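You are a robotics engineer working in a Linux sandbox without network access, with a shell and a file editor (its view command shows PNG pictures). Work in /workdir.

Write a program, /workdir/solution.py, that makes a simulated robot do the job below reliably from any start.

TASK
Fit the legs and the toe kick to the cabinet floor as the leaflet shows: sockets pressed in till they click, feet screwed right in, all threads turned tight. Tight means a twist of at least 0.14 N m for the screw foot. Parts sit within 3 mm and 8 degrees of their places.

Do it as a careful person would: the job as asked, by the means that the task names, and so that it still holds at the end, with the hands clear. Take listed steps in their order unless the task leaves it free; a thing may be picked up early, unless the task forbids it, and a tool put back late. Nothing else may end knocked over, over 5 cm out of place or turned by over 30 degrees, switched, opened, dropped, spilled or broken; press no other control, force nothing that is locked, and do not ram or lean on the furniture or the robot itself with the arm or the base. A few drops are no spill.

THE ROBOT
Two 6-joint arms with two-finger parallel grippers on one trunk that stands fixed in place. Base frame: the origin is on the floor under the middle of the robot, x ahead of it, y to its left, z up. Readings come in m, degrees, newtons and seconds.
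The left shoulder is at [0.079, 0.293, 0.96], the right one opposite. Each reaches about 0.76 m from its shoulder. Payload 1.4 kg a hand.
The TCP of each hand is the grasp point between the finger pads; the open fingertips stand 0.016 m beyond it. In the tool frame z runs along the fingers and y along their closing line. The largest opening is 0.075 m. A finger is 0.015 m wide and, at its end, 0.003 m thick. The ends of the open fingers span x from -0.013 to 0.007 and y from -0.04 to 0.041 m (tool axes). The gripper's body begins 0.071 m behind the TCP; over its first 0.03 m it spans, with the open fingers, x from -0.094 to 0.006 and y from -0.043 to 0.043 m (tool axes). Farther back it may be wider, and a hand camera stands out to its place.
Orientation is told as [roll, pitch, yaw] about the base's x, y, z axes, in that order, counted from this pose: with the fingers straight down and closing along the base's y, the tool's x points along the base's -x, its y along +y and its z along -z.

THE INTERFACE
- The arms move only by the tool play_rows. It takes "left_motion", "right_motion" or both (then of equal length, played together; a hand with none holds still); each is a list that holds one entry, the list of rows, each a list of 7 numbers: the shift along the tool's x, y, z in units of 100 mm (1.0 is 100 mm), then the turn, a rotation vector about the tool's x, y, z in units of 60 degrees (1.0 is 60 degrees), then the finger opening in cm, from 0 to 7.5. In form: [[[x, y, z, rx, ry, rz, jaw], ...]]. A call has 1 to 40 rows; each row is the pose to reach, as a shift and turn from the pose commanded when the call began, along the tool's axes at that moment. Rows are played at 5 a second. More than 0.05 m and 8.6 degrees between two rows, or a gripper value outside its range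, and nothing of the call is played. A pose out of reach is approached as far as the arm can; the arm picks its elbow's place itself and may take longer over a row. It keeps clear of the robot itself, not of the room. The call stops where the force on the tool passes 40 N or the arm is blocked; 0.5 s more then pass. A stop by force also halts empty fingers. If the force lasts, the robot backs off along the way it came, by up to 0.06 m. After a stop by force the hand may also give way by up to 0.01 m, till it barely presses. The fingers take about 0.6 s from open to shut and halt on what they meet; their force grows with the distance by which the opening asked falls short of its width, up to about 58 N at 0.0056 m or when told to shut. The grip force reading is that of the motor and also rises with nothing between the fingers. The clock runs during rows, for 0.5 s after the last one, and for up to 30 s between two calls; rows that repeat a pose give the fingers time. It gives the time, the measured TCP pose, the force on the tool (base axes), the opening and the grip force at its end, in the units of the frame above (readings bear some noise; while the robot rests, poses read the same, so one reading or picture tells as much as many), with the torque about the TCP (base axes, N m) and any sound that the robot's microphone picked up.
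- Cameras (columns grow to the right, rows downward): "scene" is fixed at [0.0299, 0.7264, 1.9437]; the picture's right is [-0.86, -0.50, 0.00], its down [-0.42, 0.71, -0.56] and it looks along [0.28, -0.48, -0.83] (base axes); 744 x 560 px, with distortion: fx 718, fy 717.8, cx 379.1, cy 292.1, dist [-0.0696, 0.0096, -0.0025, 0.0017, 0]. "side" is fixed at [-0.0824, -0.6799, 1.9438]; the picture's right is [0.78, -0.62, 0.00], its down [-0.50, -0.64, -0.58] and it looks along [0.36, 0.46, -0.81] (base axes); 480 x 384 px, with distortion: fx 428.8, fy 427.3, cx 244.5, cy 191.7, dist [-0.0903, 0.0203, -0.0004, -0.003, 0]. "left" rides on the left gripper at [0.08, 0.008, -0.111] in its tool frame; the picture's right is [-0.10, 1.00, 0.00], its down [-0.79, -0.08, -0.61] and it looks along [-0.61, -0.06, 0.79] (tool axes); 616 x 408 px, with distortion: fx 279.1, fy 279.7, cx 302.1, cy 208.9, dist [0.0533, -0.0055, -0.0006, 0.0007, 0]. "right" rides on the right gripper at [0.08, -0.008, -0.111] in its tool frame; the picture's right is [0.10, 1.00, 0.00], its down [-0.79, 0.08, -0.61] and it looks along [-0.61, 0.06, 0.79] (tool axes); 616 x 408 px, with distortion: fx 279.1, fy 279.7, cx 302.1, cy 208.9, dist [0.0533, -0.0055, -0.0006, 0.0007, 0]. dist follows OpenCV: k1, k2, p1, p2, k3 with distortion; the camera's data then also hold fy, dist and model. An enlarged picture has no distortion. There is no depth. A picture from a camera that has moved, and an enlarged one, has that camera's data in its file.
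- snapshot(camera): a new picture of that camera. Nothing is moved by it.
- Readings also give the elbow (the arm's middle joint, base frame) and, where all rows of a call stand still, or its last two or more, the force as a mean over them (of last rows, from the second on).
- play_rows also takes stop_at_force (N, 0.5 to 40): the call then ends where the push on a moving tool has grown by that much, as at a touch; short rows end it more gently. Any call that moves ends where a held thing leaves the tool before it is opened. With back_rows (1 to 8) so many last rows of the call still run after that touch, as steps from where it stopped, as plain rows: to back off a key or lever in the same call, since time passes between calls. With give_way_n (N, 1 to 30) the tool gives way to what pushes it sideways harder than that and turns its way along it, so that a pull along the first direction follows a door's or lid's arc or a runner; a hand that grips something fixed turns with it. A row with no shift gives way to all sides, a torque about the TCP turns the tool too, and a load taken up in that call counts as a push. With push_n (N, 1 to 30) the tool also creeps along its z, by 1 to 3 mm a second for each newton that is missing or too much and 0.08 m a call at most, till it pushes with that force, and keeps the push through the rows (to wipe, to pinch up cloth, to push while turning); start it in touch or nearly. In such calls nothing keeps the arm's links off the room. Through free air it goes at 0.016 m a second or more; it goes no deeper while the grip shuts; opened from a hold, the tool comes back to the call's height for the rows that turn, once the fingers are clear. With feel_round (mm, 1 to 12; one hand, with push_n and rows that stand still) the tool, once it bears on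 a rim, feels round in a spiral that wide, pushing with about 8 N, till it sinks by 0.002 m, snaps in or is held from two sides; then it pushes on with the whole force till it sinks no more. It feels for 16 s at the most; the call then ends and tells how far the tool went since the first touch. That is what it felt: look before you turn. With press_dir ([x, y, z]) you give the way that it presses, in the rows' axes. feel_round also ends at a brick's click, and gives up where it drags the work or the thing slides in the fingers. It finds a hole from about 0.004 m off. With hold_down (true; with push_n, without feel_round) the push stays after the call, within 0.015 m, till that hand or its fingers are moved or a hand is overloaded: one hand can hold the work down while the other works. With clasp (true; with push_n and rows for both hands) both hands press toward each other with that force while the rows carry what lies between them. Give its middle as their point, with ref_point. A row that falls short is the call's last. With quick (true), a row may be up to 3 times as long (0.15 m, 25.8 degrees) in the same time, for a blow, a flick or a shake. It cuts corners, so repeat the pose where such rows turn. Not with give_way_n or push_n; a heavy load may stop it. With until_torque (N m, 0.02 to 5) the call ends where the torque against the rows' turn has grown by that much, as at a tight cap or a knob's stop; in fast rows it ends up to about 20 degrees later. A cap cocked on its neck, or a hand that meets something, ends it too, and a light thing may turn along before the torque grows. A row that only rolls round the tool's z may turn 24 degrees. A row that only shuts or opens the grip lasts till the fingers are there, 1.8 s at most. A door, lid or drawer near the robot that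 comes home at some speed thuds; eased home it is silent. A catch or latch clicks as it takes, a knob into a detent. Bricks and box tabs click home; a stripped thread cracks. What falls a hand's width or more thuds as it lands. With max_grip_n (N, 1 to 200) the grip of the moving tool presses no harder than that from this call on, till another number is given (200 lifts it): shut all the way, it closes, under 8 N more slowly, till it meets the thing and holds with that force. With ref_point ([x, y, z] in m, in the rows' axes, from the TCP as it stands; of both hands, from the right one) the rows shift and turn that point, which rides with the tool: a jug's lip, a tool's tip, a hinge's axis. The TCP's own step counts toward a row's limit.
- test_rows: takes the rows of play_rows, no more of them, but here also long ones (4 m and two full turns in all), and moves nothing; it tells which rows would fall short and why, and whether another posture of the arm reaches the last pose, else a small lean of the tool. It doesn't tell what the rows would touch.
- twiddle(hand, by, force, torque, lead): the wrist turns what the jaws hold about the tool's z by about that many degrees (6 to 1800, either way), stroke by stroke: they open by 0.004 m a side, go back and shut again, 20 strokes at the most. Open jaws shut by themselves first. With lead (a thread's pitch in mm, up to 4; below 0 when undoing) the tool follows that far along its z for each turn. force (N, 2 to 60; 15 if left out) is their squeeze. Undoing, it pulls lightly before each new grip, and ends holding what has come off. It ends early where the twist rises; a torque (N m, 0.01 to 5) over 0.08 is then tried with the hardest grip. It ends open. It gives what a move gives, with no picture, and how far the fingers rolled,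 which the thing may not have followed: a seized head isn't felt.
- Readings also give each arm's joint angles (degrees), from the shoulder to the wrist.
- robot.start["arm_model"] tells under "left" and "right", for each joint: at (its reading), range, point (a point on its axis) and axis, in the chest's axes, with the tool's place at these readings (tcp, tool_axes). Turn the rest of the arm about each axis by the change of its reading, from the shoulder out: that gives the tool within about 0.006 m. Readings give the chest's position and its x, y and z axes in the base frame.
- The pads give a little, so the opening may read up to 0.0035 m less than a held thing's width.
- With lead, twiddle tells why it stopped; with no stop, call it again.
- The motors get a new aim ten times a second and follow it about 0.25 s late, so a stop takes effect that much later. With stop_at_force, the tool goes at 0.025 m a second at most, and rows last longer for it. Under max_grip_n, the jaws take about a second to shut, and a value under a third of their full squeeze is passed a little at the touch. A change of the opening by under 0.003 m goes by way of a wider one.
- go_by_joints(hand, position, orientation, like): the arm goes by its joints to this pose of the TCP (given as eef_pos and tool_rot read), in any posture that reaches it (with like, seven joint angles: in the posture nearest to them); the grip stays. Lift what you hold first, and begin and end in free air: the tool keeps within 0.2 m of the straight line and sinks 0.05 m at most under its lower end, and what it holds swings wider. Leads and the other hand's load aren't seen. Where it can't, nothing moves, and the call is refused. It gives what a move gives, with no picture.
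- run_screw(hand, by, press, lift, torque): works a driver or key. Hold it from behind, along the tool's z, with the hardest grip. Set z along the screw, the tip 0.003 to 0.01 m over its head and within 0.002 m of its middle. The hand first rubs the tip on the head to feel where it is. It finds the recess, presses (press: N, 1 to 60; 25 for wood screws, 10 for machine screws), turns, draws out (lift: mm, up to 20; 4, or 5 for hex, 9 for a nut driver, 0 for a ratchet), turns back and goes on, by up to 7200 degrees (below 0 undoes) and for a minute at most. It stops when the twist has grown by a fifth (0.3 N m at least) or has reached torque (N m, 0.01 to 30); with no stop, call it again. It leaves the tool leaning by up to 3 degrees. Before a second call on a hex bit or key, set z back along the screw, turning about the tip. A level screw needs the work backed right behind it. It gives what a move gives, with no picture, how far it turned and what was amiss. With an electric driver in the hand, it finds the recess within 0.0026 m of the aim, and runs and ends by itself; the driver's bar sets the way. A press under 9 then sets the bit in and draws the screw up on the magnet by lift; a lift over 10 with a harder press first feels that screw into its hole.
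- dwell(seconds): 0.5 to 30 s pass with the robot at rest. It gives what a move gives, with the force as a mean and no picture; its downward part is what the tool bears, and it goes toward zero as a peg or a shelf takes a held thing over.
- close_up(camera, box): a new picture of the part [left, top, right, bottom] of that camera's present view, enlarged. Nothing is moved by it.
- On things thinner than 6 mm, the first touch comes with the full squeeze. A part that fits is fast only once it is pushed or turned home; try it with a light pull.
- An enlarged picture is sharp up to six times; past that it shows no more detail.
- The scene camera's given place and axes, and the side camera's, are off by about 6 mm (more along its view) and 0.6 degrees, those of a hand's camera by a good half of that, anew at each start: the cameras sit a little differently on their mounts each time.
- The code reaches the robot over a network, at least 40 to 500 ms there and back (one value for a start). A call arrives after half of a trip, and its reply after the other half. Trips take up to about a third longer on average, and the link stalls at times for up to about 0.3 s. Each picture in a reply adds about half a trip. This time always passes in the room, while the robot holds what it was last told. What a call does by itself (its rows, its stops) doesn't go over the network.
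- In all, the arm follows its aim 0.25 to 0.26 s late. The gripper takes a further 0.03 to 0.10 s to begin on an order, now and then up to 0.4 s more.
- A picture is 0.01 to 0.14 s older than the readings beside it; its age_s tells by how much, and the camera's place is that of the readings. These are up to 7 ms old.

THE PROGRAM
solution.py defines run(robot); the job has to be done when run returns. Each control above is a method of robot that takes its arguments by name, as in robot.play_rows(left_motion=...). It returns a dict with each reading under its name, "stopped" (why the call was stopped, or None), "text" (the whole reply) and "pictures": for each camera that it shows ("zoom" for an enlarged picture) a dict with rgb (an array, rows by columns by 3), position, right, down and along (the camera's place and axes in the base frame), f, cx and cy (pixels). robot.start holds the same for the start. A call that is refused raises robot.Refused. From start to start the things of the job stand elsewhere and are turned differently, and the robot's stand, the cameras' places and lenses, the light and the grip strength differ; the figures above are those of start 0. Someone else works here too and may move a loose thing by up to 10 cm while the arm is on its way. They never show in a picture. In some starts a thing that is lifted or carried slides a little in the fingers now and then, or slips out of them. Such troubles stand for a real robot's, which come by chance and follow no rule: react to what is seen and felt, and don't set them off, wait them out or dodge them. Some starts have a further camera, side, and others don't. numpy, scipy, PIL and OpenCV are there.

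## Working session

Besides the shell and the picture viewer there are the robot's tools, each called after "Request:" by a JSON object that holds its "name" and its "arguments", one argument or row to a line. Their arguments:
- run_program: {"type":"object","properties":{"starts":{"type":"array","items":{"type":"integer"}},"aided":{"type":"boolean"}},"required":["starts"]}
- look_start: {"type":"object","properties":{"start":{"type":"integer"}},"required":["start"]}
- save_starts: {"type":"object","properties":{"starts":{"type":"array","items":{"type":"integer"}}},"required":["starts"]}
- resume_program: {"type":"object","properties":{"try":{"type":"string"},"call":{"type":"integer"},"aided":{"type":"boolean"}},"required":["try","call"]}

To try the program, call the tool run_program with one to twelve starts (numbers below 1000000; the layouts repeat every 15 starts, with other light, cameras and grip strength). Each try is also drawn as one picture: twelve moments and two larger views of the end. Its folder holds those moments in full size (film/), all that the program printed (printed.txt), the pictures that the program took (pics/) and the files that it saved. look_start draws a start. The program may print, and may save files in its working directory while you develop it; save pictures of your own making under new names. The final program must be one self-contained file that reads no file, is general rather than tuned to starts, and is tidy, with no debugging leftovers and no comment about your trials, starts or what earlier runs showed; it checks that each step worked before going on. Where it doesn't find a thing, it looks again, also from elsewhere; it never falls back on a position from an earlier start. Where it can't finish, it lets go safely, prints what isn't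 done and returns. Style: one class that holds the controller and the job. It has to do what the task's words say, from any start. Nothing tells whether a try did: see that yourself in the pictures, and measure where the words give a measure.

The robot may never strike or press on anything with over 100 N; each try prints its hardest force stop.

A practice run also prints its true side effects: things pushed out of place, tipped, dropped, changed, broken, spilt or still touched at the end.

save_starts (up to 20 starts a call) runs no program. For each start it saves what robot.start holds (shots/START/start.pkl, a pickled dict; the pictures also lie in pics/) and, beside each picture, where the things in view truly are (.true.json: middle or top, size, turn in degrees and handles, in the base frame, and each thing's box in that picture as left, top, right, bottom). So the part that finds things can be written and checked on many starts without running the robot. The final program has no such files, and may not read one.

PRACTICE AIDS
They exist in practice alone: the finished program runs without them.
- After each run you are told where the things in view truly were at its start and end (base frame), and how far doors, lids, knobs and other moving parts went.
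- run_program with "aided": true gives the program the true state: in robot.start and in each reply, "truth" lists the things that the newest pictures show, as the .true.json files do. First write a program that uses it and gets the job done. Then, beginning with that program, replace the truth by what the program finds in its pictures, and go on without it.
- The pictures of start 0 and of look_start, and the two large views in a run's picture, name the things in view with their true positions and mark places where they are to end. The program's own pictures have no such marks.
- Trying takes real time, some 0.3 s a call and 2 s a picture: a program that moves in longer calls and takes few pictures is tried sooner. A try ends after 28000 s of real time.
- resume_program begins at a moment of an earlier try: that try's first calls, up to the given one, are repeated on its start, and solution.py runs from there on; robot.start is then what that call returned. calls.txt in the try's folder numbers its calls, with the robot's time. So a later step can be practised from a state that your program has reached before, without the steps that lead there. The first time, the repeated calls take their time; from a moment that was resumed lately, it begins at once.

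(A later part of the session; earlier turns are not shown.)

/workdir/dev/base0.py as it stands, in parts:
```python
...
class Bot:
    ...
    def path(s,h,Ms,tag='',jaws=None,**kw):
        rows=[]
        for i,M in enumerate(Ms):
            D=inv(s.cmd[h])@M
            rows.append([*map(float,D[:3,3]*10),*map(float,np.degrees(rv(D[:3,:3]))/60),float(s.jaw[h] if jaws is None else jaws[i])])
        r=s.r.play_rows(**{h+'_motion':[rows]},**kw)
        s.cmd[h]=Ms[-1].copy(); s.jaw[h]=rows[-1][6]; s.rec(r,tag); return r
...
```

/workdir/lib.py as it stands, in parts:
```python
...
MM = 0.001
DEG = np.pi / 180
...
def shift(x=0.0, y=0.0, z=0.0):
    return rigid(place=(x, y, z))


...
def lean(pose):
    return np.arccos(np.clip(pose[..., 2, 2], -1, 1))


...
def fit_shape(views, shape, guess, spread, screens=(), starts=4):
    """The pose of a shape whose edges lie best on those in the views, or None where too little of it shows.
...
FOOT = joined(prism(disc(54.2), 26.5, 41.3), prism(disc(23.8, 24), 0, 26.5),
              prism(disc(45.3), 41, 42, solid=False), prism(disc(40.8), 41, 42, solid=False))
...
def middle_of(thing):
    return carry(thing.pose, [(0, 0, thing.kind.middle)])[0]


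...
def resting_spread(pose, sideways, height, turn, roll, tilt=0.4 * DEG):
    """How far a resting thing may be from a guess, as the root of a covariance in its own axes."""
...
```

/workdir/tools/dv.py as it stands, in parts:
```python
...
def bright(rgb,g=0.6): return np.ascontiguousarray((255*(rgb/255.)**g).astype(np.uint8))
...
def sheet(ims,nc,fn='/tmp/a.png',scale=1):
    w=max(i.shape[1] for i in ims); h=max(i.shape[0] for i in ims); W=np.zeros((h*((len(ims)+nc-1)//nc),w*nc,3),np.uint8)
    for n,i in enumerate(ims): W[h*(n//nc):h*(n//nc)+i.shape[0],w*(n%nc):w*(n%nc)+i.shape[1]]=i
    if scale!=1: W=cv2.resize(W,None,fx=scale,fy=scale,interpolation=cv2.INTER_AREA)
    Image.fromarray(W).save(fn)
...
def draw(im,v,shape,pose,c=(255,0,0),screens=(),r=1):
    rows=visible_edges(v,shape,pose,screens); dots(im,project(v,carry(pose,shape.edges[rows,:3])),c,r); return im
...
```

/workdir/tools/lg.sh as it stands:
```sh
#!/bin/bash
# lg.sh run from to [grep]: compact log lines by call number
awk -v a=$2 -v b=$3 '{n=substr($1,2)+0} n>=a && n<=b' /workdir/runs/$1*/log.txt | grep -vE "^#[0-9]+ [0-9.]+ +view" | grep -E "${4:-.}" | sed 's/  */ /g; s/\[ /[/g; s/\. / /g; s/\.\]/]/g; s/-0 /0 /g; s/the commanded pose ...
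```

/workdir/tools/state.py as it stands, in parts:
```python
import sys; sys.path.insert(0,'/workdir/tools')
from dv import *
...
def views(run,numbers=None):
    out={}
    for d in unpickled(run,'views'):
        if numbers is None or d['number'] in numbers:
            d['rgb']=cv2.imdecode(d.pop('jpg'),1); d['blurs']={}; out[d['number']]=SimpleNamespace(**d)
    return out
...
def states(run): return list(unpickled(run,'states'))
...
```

```bash
cd /workdir && export OMP_NUM_THREADS=1 OPENBLAS_NUM_THREADS=1 && cat > /tmp/t2.py <<'EOF'
import sys; sys.path.insert(0,'/workdir/tools')
from state import *
ims=[]
for n,true in ((34,(-0.149,-0.321)),(41,(-0.184,-0.442)),(43,(-0.086,-0.453))):
    run=f'018_start{n}'; st=states(run)[1][1]; V=views(run,range(23,29))
    feet=[t for t in st['loose'] if t.kind.name=='foot']
    bad=[t for t in feet if middle_of(t)[0]>0.3 and lean(t.pose)>0.5][0]
    for k in (27,28):
        v=V[k]; im=bright(v.rgb)
        for t in st['loose']: draw(im,v,t.kind.shape,t.pose,(255,0,0) if t is bad else (0,255,0),[],0.7)
        draw(im,v,FOOT,shift(*true,0),(0,120,255),[],0.7)
        f=fit_shape([v],FOOT,bad.pose,resting_spread(bad.pose,2*MM,2*MM,5*DEG,0))
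        cv2.putText(im,f'{n} v{k} {f.score if f else 0:.2f} {f.count if f else 0}',(5,18),0,0.55,(0,255,0),2); ims.append(im)
sheet(ims,2,scale=0.85)
EOF
timeout 200 python3 /tmp/t2.py
```

```text
(no output)
```

View /tmp/a.png

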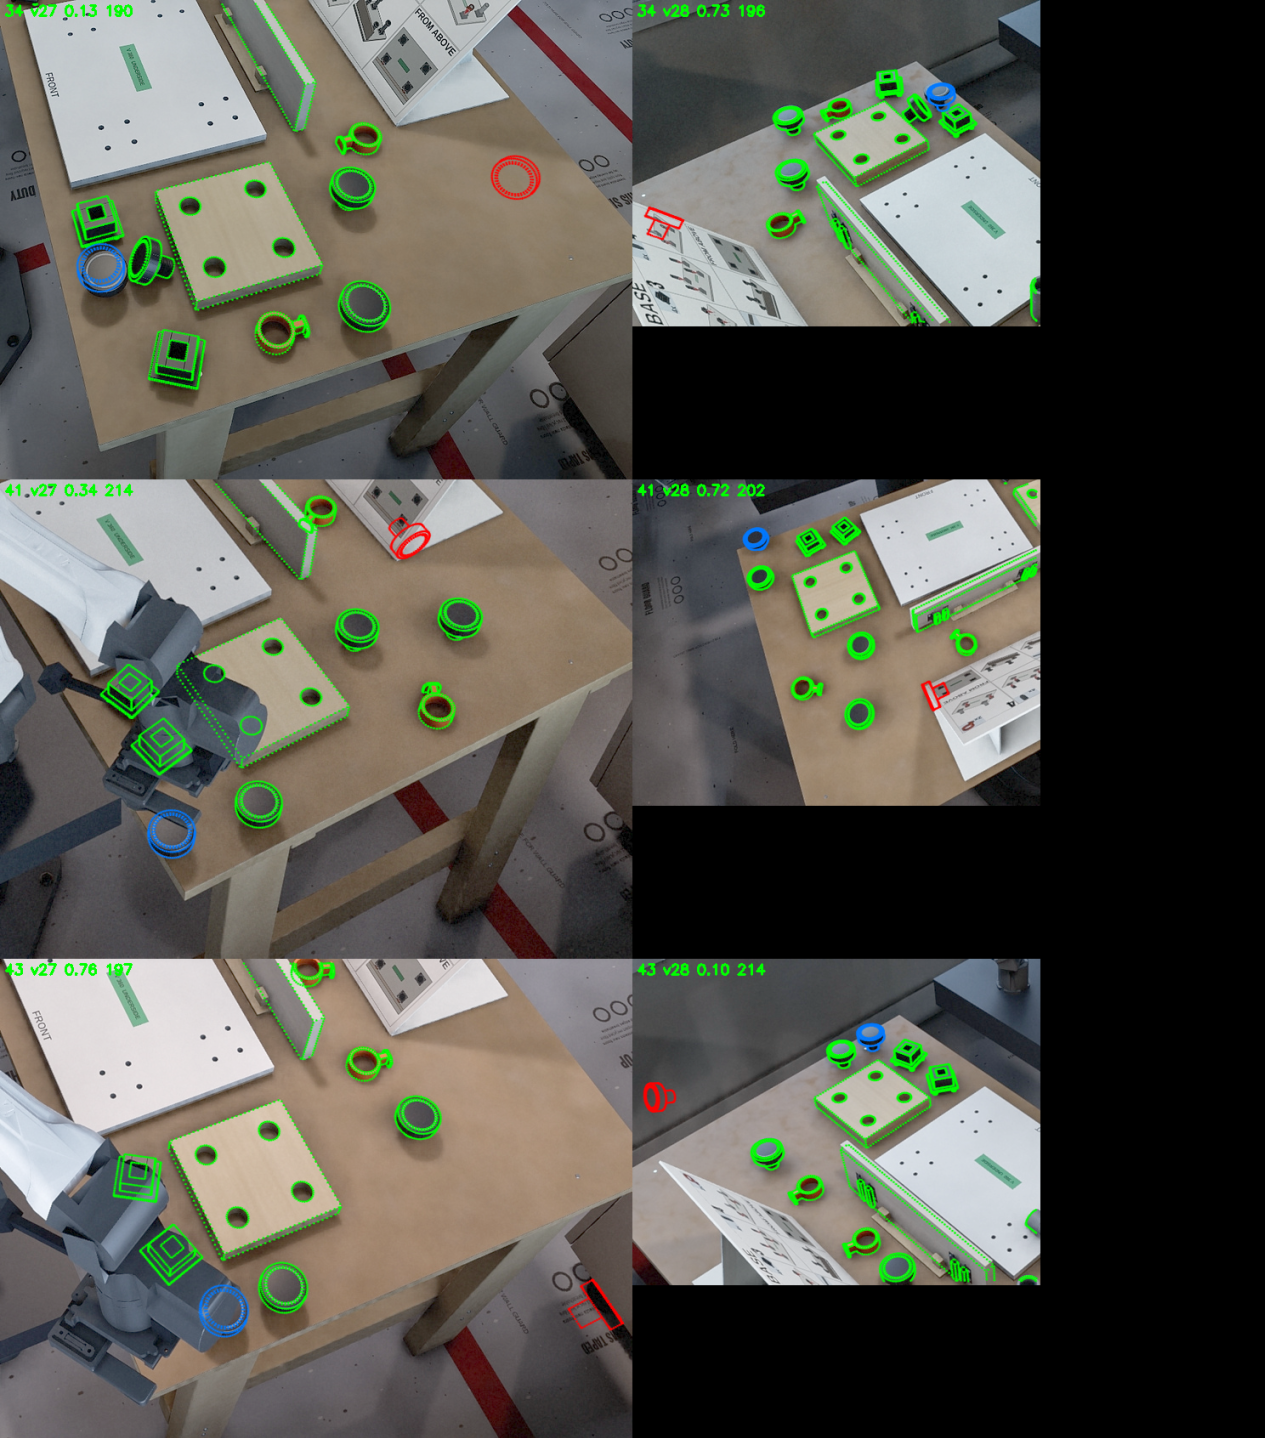

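```bash
cd /workdir && for n in 30 38 39; do echo "== $n"; W=250 tools/lg.sh 018_start$n 0 9999 "CALIB|TROUBLE|GRASP.*(clip|kick)" | cut -c1-200 | head -12; done; W=250 tools/lg.sh 018_start30 0 9999 "GRASP|STEP" | sed -n 22,50p | cut -c1-120
```

```text
== 30
#24 28.1 CALIB left 7 zeros [0.03 0.03 0.21 3.15 0.75 3.11] offset [11.62 -1.63 -3.55] stand [-3.4 -3.1 2.1 0.7 -0.2 0.1] mount [-0.9 1.2 -6.3 -0.2 -0.1 0 ]
#39 52.4 CALIB right 6 zeros [0.09 -0.11 0.24 -4.09 0.46 0.22] offset [-16.7 0.19 3.28] stand [-1.9 -5.8 -2.7 -0.2 -0.2 0.4] mount [-0.9 -0.6 3.7 -0.2 0.3 0.2]
#53 95.5 TROUBLE in next_step RuntimeError("the tube isn't where it was seen") ['next_step:2104', 'next_step:2011', 'advance:1626', 'fetch:1518', 'look_closely:1505']
#70 142.2 TROUBLE in next_step RuntimeError("the tube isn't where it was seen") ['next_step:2104', 'next_step:2011', 'advance:1626', 'fetch:1518', 'look_closely:1505']
#262 437.4 GRASP right clip [119 -441 12] pitch 20 joints [-8 63 64 49 18 -116]
#280 461.7 GRASP right clip [-135 -315 11] pitch 5 joints [-9 32 118 39 -1 6]
#300 490.4 GRASP right clip [325 -349 12] pitch 55 joints [-3 80 40 10 7 5]
#304 495.4 TROUBLE in next_step RuntimeError("the fingers didn't close on the clip") ['next_step:2104', 'next_step:2011', 'advance:1626', 'fetch:1525', 'close_on:2113', 'close_on:1541']
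#358 579.0 GRASP left toe kick [195 7 52] pitch 45 joints [-26 63 52 22 24 58]
== 38
#24 36.8 CALIB left 6 zeros [-0.07 0.12 0.38 -0.76 -0.6 0.54] offset [-3.56 -1.4 0.68] stand [-18.7 -2.1 0.4 0.3 -0.3 -0.3] mount [4.5 -0.5 -6.2 -0.1 0.2 0 ]
#39 65.8 CALIB right 7 zeros [0.03 -0.17 0.09 0.16 1.28 0.32] offset [0.05 1.4 -0.68] stand [-21.8 -3 -2.5 -0.6 -0.6 0.1] mount [-1 -0.4 8.5 -0.3 0 0 ]
#211 375.7 GRASP right clip [255 -289 13] pitch 50 joints [0 77 40 24 -36 -36]
#229 408.4 GRASP right clip [-72 0 28] pitch 0 joints [45 63 53 64 -2 76]
#251 452.9 GRASP left toe kick [189 2 51] pitch 32 joints [-19 64 44 45 20 75]
#274 500.6 GRASP right clip [261 -104 11] pitch 55 joints [18 81 37 9 -22 -15]
#279 507.6 TROUBLE in next_step RuntimeError("the fingers didn't close on the clip") ['next_step:2104', 'next_step:2011', 'advance:1626', 'fetch:1525', 'close_on:2113', 'close_on:1541']
#293 520.3 TROUBLE in next_step RuntimeError('no clip can be brought to its place') ['next_step:2104', 'next_step:2011', 'advance:1625']
#320 588.5 TROUBLE in next_step RuntimeError('no clip can be brought to its place') ['next_step:2104', 'next_step:2011', 'advance:1625']
#353 647.0 TROUBLE in next_step RuntimeError('no clip can be brought to its place') ['next_step:2104', 'next_step:2011', 'advance:1625']
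#367 662.2 TROUBLE in next_step RuntimeError('no clip can be brought to its place') ['next_step:2104', 'next_step:2011', 'advance:1625']
#377 678.4 TROUBLE in next_step RuntimeError('no clip can be brought to its place') ['next_step:2104', 'next_step:2011', 'advance:1625']
== 39
#24 29.4 CALIB left 7 zeros [-0.01 -0.54 0.77 1.23 -0.33 0.67] offset [4.92 -1.05 -1.54] stand [8 -2.8 -0.9 1 -0.3 0 ] mount [-1.5 1.8 -1.7 0 -0.2 -0.1]
#39 54.0 CALIB right 6 zeros [-0.05 0.37 -0.06 -2.52 -1.36 0.66] offset [-9.84 -2.45 1.95] stand [5.5 -4.2 -2.3 -0.7 -0.7 -0.2] mount [1.4 6.8 2.3 -0.4 0 0 ]
#211 325.2 GRASP right clip [-59 -439 13] pitch 0 joints [-26 46 93 44 1 -63]
#231 354.3 GRASP right toe kick [202 -42 52] pitch 33 joints [18 63 50 40 -12 -76]
#251 385.3 GRASP right clip [275 -175 12] pitch 55 joints [0 73 53 5 -22 -18]
#271 422.7 GRASP left clip [51 289 35] pitch 0 joints [-14 55 68 55 1 32]
#445 718.5 TROUBLE in next_step RuntimeError('no foot can be brought to its place') ['next_step:2104', 'next_step:2011', 'advance:1625']
#462 765.6 TROUBLE in next_step RuntimeError("the foot isn't where it was seen") ['next_step:2104', 'next_step:2011', 'advance:1626', 'fetch:1518', 'look_closely:1505']
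#479 812.0 TROUBLE in next_step RuntimeError("the foot isn't where it was seen") ['next_step:2104', 'next_step:2011', 'advance:1626', 'fetch:1518', 'look_closely:1505']
#562 969.2 TROUBLE in next_step RuntimeError('no foot can be brought to its place') ['next_step:2104', 'next_step:2011', 'advance:1625']
#573 975.7 TROUBLE in next_step RuntimeError('no foot can be brought to its place') ['next_step:2104', 'next_step:2011', 'advance:1625']
#583 982.2 TROUBLE in next_step RuntimeError('no foot can be brought to its place') ['next_step:2104', 'next_step:2011', 'advance:1625']
#262 437.4 GRASP right clip [119 -441 12] pitch 20 joints [-8 63 64 49 18 -116]
#277 458.1 STEP 2 x clip real 917 cpu 145
#280 461.7 GRASP right clip [-135 -315 11] pitch 5 joints [-9 32 118 39 -1 6]
#297 481.8 STEP 1 x clip real 951 cpu 146
#300 490.4 GRASP right clip [325 -349 12] pitch 55 joints [-3 80 40 10 7 5]
#318 505.6 STEP 1 x clip real 987 cpu 154
#321 520.9 GRASP right foot [184 -249 30] pitch 35 joints [5 62 62 27 11 18]
#336 541.3 STEP 1 x clip real 1032 cpu 160
#339 550.9 GRASP right foot [-13 -428 31] pitch 5 joints [-19 47 85 48 -3 -34]
#355 568.6 STEP 1 x clip real 1069 cpu 164
#358 579.0 GRASP left toe kick [195 7 52] pitch 45 joints [-26 63 52 22 24 58]
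#375 600.8 STEP 1 x clip real 1120 cpu 168
#378 609.0 GRASP left foot [0 -4 48] pitch 15 joints [-41 54 66 43 -7 -30]
#393 627.3 STEP 1 x clip real 1156 cpu 172
#397 637.5 GRASP right foot [-135 -317 30] pitch 10 joints [-9 19 134 24 5 35]
#411 655.3 STEP 1 x clip real 1191 cpu 175
#414 664.0 GRASP right foot [-123 -446 31] pitch 5 joints [-30 31 114 35 -2 -15]
#429 680.9 STEP 1 x clip real 1221 cpu 178
#432 689.2 GRASP right foot [1 -1 48] pitch 10 joints [34 59 57 58 0 6]
#447 709.1 STEP 1 x clip real 1259 cpu 181
#451 718.7 GRASP left foot [-92 271 29] pitch 10 joints [-9 21 129 17 -4 -27]
#465 736.4 STEP 1 x clip real 1298 cpu 184
#468 742.1 GRASP left foot [1 1 49] pitch 15 joints [-40 53 68 41 1 2]
#484 761.2 STEP 1 x clip real 1340 cpu 188
#487 767.1 GRASP left foot [-91 270 30] pitch 5 joints [-10 25 124 24 0 -0]
#503 785.3 STEP 1 x clip real 1376 cpu 191
#506 792.1 GRASP left foot [-90 389 30] pitch 10 joints [11 38 105 44 -2 6]
#520 808.1 STEP 1 x clip real 1416 cpu 195
#524 819.2 GRASP right foot [-91 -389 31] pitch 10 joints [-18 28 118 30 -6 -32]
```

```bash
cd /workdir && export OMP_NUM_THREADS=1 OPENBLAS_NUM_THREADS=1 && grep -h CALIB runs/018_*/log.txt | awk '{$1="";$2="";print}' | sed 's/  */ /g' | cut -c1-110 | paste - - | cut -c1-230; Q=' ' W=260 tools/lg.sh 018_start30 297 305; Q=' ' W=260 tools/lg.sh 018_start38 270 279; python3 - <<'EOF'
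import sys; sys.path.insert(0,'/workdir/tools')
from state import *
a=states('018_start30')[1][1]['arms'][1]; print(a.links, np.degrees(a.links.limits).round(), np.degrees(a.links.crank))
EOF
```

```text
 CALIB left 7 zeros [0.03 0.03 0.21 3.15 0.75 3.11] offset [11.62 -1.63 -3.55] stand [-3.4 -3.1 2.1 0.7 -0.2 0	 CALIB right 6 zeros [ 0.09 -0.11 0.24 -4.09 0.46 0.22] offset [-16.7 0.19 3.28] stand [-1.9 -5.8 -2.7 -0.2 -0
 CALIB left 7 zeros [-0.06 -0.47 0.11 2.34 -1.61 -1.59] offset [ 9.76 -1. -2.16] stand [-0.2 -9.3 -1.6 0.4 0. 	 CALIB right 7 zeros [ 0.07 -0.24 0.19 1.69 0.87 0.11] offset [ 6.75 0.8 -1.52] stand [ 1.3 -10.9 0.8 -0.3 0. 
 CALIB left 7 zeros [ 0.04 -0.13 0.16 2.22 -0.5 0.77] offset [ 8.67 -1.33 -2.45] stand [-6.3 6.1 -1.2 0.9 -0.6	 CALIB right 7 zeros [ 0.13 0.07 0.94 4.88 -0.36 -2.91] offset [20.14 2.03 -4.05] stand [ 0.1 4.9 -0.5 -0.8 -0
 CALIB left 7 zeros [-0.06 -0.02 0.51 3.47 -1.04 -1.15] offset [13.82 -0.15 -3.11] stand [-8. 8.1 0.2 0.7 -0.3	 CALIB right 6 zeros [-0.01 0.11 0.47 -3.76 0.23 -5.27] offset [-13.77 5.34 4.4 ] stand [-12.1 9.3 -4. -0.5 -0
 CALIB left 7 zeros [ 0.01 -0.09 0.65 -1.1 -0.22 -1.47] offset [-3.83 0.55 1.44] stand [-3.9 -5.2 -0.7 0.6 -0.	 CALIB right 7 zeros [ 0.01 0.18 0.3 1.01 0.25 -1.01] offset [ 4.08 1.07 -0.62] stand [-3. -4.1 0.8 -0.6 -0.5 
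 CALIB left 7 zeros [ 0.06 -0.1 0.11 -0.23 -0.38 -2.34] offset [-0.09 1.44 0.18] stand [10.2 -3.6 -3.7 0.9 -0.	 CALIB right 7 zeros [ 0.02 0.01 0.45 0.14 -0.98 -2.97] offset [1.69 1.07 0.45] stand [15.8 -4.4 -1. -0.7 -0.5
 CALIB left 7 zeros [ 0.09 0.28 0.86 1.31 -0.84 -5.49] offset [ 6.67 3.37 -0.18] stand [ 2.5 -11.3 -1.9 0.7 -0	 CALIB right 7 zeros [ 0.1 -0.4 0.65 0.72 -0.1 -2.39] offset [ 3.66 1.67 -0.24] stand [ 8.9 -9.4 -0.6 -0.7 -0.
 CALIB left 6 zeros [-0.07 0.12 0.38 -0.76 -0.6 0.54] offset [-3.56 -1.4 0.68] stand [-18.7 -2.1 0.4 0.3 -0.3 	 CALIB right 7 zeros [ 0.03 -0.17 0.09 0.16 1.28 0.32] offset [ 0.05 1.4 -0.68] stand [-21.8 -3. -2.5 -0.6 -0.
 CALIB left 7 zeros [-0.01 -0.54 0.77 1.23 -0.33 0.67] offset [ 4.92 -1.05 -1.54] stand [ 8. -2.8 -0.9 1. -0.3	 CALIB right 6 zeros [-0.05 0.37 -0.06 -2.52 -1.36 0.66] offset [-9.84 -2.45 1.95] stand [ 5.5 -4.2 -2.3 -0.7 
 CALIB left 7 zeros [ 0.09 0.04 0.14 1.05 1.18 -1.61] offset [ 4.46 3. -0.48] stand [-5.9 -2.8 0.6 0.4 -0.2 0.	 CALIB right 6 zeros [-0.15 0.13 0.17 1.6 -3.48 -1.14] offset [ 6.63 -3.91 -1.14] stand [-3.6 -1.5 0.5 -0.6 -0
 CALIB left 7 zeros [-0.05 -0.06 0.14 3.6 -0.73 -1.41] offset [15.22 0.15 -3.33] stand [ 7.8 2.6 -2.2 0.4 -0.7	 CALIB right 6 zeros [-0.12 -0.1 0.3 1.01 -3.76 -0.19] offset [ 4.31 -5.06 -1.2 ] stand [ 9.8 1.6 -1.5 -0.5 -0
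 CALIB left 7 zeros [ 0.08 -0.38 0.43 2.75 -0.98 -4.26] offset [12.22 1.83 -1.78] stand [ -1.9 -15.2 -1.7 0.9 	 CALIB right 6 zeros [ 0.2 -0.21 0.59 -0.11 3.13 -4.57] offset [0.65 7.86 1.06] stand [ 2.6 -14.3 -0.8 0.1 -0.
#297 481.8 fit61 leave_on_leg<deliver CLIP v[93] moved [-1.1 -0.8 1.6 -0.2 0.1 0.1] at [-77.1 -120.6 47.6 -0.2 0.1 -0.1] score 0.81 n 114
#297 481.8 STEP 1 x clip real 951 cpu 146
#298 489.0 r travel<go_over 18 tcp [275.7 -328.1 72.3] off [0.7 2.8 4.9 0.4 -0.2 0.2] F [-2.4 -0.2 0.8] T [0.03 -0.01 0 ] gap 39.6 0.0 q [-2 72 45 13 11 9] e [-0.04 0.48 0.01 -0.29 0.28 -0.23]
#299 489.0 fit62 refit<look_closely CLIP v[94] moved [-0.6 0.5 1.8 -0.2 -0.3 0.7] at [324.9 -348.7 2.5 -0.1 -0.4 -21.2] score 0.84 n 163
#300 490.4 r travel<go_over 2 tcp [280.5 -330.7 69.3] off [1.2 2.3 4.5 0.1 -0.3 -0.3] F [1.6 0.4 0 ] T [-0.04 0.04 -0.03] gap 39.6 0.0 q [-3 74 40 15 8 6] e [-0.17 0.05 0.66 -0.59 -0.42 -0.42]
#300 490.4 GRASP right clip [325 -349 12] pitch 55 joints [-3 80 40 10 7 5]
#301 491.5 r move<close_on 2 tcp [280.4 -332 54.2] off [1.1 1.1 3 -0.1 -0.3 0.5] F [-3.6 0.5 1 ] T [0.02 -0.04 0 ] gap 39.6 0.1 q [-3 76 41 12 7 5] e [-0.12 0.32 0.46 -0.26 -0.12 -0.04]
#302 493.2 r move<close_on 5 tcp [277.5 -332.7 18.5] off [-1.8 0.4 -1.2 -0.2 0.6 0.2] F [-2.8 0.5 1.4] T [0 0.03 -0.01] gap 39.6 0.1 q [-3 80 41 10 7 5] e [-0.12 0.41 0.12 -0.66 -0.26 0.1 ]
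#303 494.0 r settle<close_on 1 tcp [279 -332.2 18.9] off [-0.3 0.9 -0.8 0 0.1 0.3] F [-2.2 1.1 0.9] T [0 0.08 -0.04] gap 39.6 0.1 q [-3 80 40 10 7 5] e [-0.05 0.32 0.07 -0.52 -0.02 0.2 ]
#304 495.4 r set_gap<close_on 1 tcp [280 -332.2 20 ] off [0.8 0.9 0.2 0 -0.1 0.3] F [-1.5 -0.2 1.5] T [-0.01 0.02 0.02] gap 0.0 44.4 q [-3 80 40 10 7 5] e [-0.11 0.12 0.56 -0.62 -0.08 0.19]
#304 495.4 TROUBLE in next_step RuntimeError("the fingers didn't close on the clip") ['next_step:2104', 'next_step:2011', 'advance:1626', 'fetch:1525', 'close_on:2113', 'close_on:1541']
#305 496.2 r let_go<work 1 tcp [281 -332.1 20.1] off [1.2 0.9 0.8 0 -0.3 0.1] F [5.6 0.4 -0.9] T [-0.04 0.1 0 ] gap 0.0 44.4 q [-3 80 40 9 7 5] e [-0.12 0.19 0.41 -0.31 -0.17 0.09]
#270 483.9 fit58 refit<look_closely KICK v[74] moved [0.7 -5.3 -1.8 -0.3 0 0.1] at [-133.6 -5.2 16.2 -0.3 0 0.2] score 0.77 n 125
#270 483.9 STEP 1 x clip real 860 cpu 62
#271 493.0 l travel<park 23 tcp [-287.5 410.7 249.1] off [3 -0.5 -2.3 0.1 -0.4 -0.5] F [0.6 -0.3 1 ] T [0.06 -0.01 0.01] gap 35.8 0.0 q [62 -12 113 69 0 0] e [0.33 0.09 -0.52 0.72 -0.3 0.03]
#272 498.5 r travel<go_over 23 tcp [250.3 -121 73.5] off [1.6 -5.4 3.4 0.1 0.2 -0.8] F [-6.7 -1.7 -0.5] T [0.02 -0.03 -0.09] gap 60.8 0.0 q [18 77 33 18 -23 -15] e [0.37 0.59 -0.43 -0.13 -0.13 -0.29]
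#273 498.5 fit59 refit<look_closely CLIP v[75] moved [-0.6 -1.2 1.6 -0.3 -0.1 0.3] at [260.6 -104.3 1.9 -0.2 -0.2 -90.9] score 0.84 n 159
#274 500.6 r travel<go_over 2 tcp [247.4 -120.9 63.4] off [-0.3 -4.3 -6.3 -0.3 0.7 0.1] F [2.1 0 -0.3] T [0.04 0.02 0.03] gap 60.8 0.1 q [18 77 36 16 -22 -15] e [0.31 -0.89 0.87 -0.87 0.45 0.41]
#274 500.6 GRASP right clip [261 -104 11] pitch 55 joints [18 81 37 9 -22 -15]
#275 502.0 r move<close_on 2 tcp [248.6 -116.6 60.8] off [0.9 -0.1 4.6 0.1 -0.2 -0.2] F [-0.7 -0.7 -1.1] T [-0.02 0.04 0.02] gap 60.8 0.1 q [18 77 37 13 -22 -15] e [0.23 -0.48 0.93 -1.05 0.32 0.23]
#276 503.9 r move<close_on 5 tcp [249.9 -116.5 31.2] off [2.2 0 6.5 0.2 -0.8 -0.2] F [0.8 -0.2 0.6] T [0 -0.02 0.05] gap 60.8 0.2 q [18 80 38 8 -22 -15] e [0.19 0.22 0.19 -0.24 0.21 0.15]
#277 505.0 r settle<close_on 1 tcp [248.9 -116.9 27.2] off [1.3 -0.3 2.5 0.2 -0.4 -0.1] F [8.9 2.7 -1.3] T [-0.04 0.09 -0.01] gap 60.8 0.1 q [18 80 38 9 -22 -15] e [0.19 0.43 -0.18 0.24 0.19 0.09]
#278 506.1 r settle<close_on 1 tcp [247.8 -116.7 25.4] off [0.1 -0.2 0.6 0 0 -0.1] F [-3.3 -1.9 1.1] T [-0.02 -0.04 0.02] gap 60.8 0.1 q [18 81 37 9 -22 -15] e [0.09 0.4 0.01 -0.06 0.09 -0.02]
#279 507.6 r set_gap<close_on 1 tcp [246.6 -117.3 20.6] off [-1 -0.8 -4.2 -0.1 0.3 -0.1] F [-0.4 -0.7 0 ] T [0 0.03 0 ] gap 0.0 40.5 q [18 81 38 9 -22 -15] e [0.13 0.12 -0.39 0.4 0.11 -0.03]
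#279 507.6 TROUBLE in next_step RuntimeError("the fingers didn't close on the clip") ['next_step:2104', 'next_step:2011', 'advance:1626', 'fetch:1525', 'close_on:2113', 'close_on:1541']
namespace(base=array([ 0.0601, -0.3   ,  0.96  ]), shoulder=np.float64(0.019989840000000005), upper=np.float64(0.2640460944607967), fore=np.float64(0.25220408402720207), wrist=np.float64(0.07402225171506399), crank=np.float64(-0.24012153955276183), tcp=array([ 0.044 , -0.    ,  0.1663]), limits=array([[-2.5831,  2.5831],
       [-1.5359,  2.0595],
       [ 0.0349,  3.0543],
       [-1.5359,  1.5359],
       [-1.5359,  1.5359],
       [-2.0595,  2.0595]])) [[-148.  148.]
 [ -88.  118.]
 [   2.  175.]
 [ -88.   88.]
 [ -88.   88.]
 [-118.  118.]] -13.757950786556918
```

```bash
cd /workdir && W=230 tools/lg.sh 018_start33 0 9999 "TROUBLE|GRASP|STEP|RESULT" | sed 's/ real.*//' | cut -c1-170 | sed -n 28,200p | grep -v "tighten"
```

```text
#200 297.0 RESULT feel_in True
#204 300.6 STEP 2 x tube
#207 309.3 GRASP left tube [176 273 18] pitch 11 joints [-3 64 53 49 -3 -32]
#222 333.1 STEP 2 x tube
#226 346.9 GRASP right tube [-75 -1 35] pitch 50 joints [36 24 146 -33 -22 -6]
#237 364.3 RESULT push_home True
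#237 364.3 RESULT feel_in True
#241 367.9 STEP 1 x tube
#244 387.3 GRASP left toe kick [187 -11 52] pitch 37 joints [-29 61 50 36 26 59]
#262 410.4 STEP 1 x tube
#266 429.5 GRASP right clip [189 -278 12] pitch 20 joints [1 64 55 47 10 35]
#282 448.8 STEP 1 x tube
#285 461.8 GRASP right clip [215 -381 13] pitch 30 joints [-13 64 59 34 -13 -18]
#301 483.2 STEP 1 x tube
#304 497.3 GRASP right foot [92 -236 36] pitch 0 joints [6 59 61 64 0 -4]
#320 516.5 STEP 1 x tube
#324 530.4 GRASP left tube [299 209 19] pitch 57 joints [-5 61 78 -17 22 11]
#340 552.0 STEP 1 x tube
#343 559.3 GRASP left tube [-103 364 18] pitch 39 joints [33 51 102 57 22 -18]
#356 579.4 RESULT push_home True
#356 579.4 RESULT feel_in True
#360 583.1 STEP 2 x clip
#364 593.5 GRASP right clip [-44 -467 14] pitch 1 joints [-36 42 101 41 0 44]
#375 610.2 RESULT push_home True
#375 610.2 RESULT feel_in True
#377 611.3 TROUBLE in next_step RuntimeError("the clip isn't seen in the hand") ['next_step:2104', 'next_step:2011', 'advance:1627', 'deliver:1652', 'leave_on_leg:1728', 
#401 634.8 STEP 2 x clip
#404 649.6 GRASP right clip [-46 -468 13] pitch 6 joints [-35 38 106 35 4 45]
#416 667.4 RESULT push_home True
#416 667.4 RESULT feel_in True
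#418 668.4 TROUBLE in next_step RuntimeError("the clip isn't seen in the hand") ['next_step:2104', 'next_step:2011', 'advance:1627', 'deliver:1652', 'leave_on_leg:1728', 
#442 691.9 STEP 2 x clip
#445 705.9 GRASP right clip [-46 -467 13] pitch 1 joints [-36 41 101 41 1 44]
#456 722.6 RESULT push_home True
#456 722.6 RESULT feel_in True
#458 723.5 TROUBLE in next_step RuntimeError("the clip isn't seen in the hand") ['next_step:2104', 'next_step:2011', 'advance:1627', 'deliver:1652', 'leave_on_leg:1728', 
#482 747.5 STEP 2 x clip
#485 761.6 GRASP right clip [-45 -467 14] pitch 4 joints [-35 46 93 49 -1 30]
#498 779.9 RESULT push_home True
#498 779.9 RESULT feel_in True
#504 785.1 STEP 1 x clip
#508 796.7 GRASP left clip [2 3 28] pitch 0 joints [-48 54 68 53 2 58]
#521 815.4 RESULT push_home True
#521 815.4 RESULT feel_in True
#527 820.5 STEP 4 x foot
#531 831.0 GRASP right foot [73 -437 32] pitch 15 joints [-21 47 86 36 2 13]
#542 845.8 RESULT push_home True
#542 845.8 RESULT feel_in True
#546 849.2 STEP 3 x foot
#597 943.5 STEP 3 x foot
#600 951.6 GRASP right foot [-77 -350 32] pitch 35 joints [-4 13 148 2 28 56]
#611 969.5 RESULT push_home True
#611 969.5 RESULT feel_in True
#615 972.8 STEP 2 x foot
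#667 1076.0 STEP 2 x foot
#671 1086.3 GRASP right foot [-149 -435 32] pitch 0 joints [-37 24 127 33 0 -1]
#684 1102.7 RESULT push_home True
#684 1102.7 RESULT feel_in True
#688 1106.3 STEP 1 x foot
#738 1198.6 STEP 1 x foot
#741 1204.6 GRASP right foot [3 -243 36] pitch 20 joints [5 24 123 17 -4 -4]
#754 1222.0 RESULT push_home True
#754 1222.0 RESULT feel_in True
#758 1225.6 STEP 1 x screwing a foot tight
#809 1326.0 STEP the toe kick
#818 1337.9 GRASP right toe kick [-131 4 65] pitch 3 joints [57 30 98 54 1 -27]
#838 1361.1 RESULT slide_kick False
#849 1374.7 RESULT slide_kick False
#861 1389.1 RESULT slide_kick False
#875 1405.6 RESULT slide_kick False
#883 1418.1 RESULT slide_kick False
#892 1431.8 RESULT slide_kick False
#906 1448.3 RESULT slide_kick False
#919 1465.1 RESULT slide_kick False
#919 1465.1 TROUBLE in next_step RuntimeError("the toe kick doesn't go down on the tabs") ['next_step:2104', 'next_step:2013', 'hang_kick:1940']
#947 1489.5 STEP the toe kick
#955 1501.0 GRASP left toe kick [-122 -2 66] pitch 11 joints [-61 25 103 37 4 31]
#961 1508.8 TROUBLE in next_step RuntimeError('the left arm was stopped: stopped in row 1 (left hand): the held thing left the tool; ') ['next_step:2104', 'next_step:2013
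#975 1519.2 STEP the toe kick
#977 1528.5 GRASP left toe kick [-122 15 65] pitch 5 joints [-60 27 101 43 2 31]
#994 1546.8 STEP the toe kick
#1003 1560.2 GRASP right toe kick [-135 1 66] pitch 5 joints [58 34 93 61 1 -27]
#1021 1582.0 RESULT slide_kick True
#1029 1590.6 TROUBLE in next_step RuntimeError("the toe kick isn't in its place") ['next_step:2104', 'next_step:2013', 'hang_kick:1950']
```

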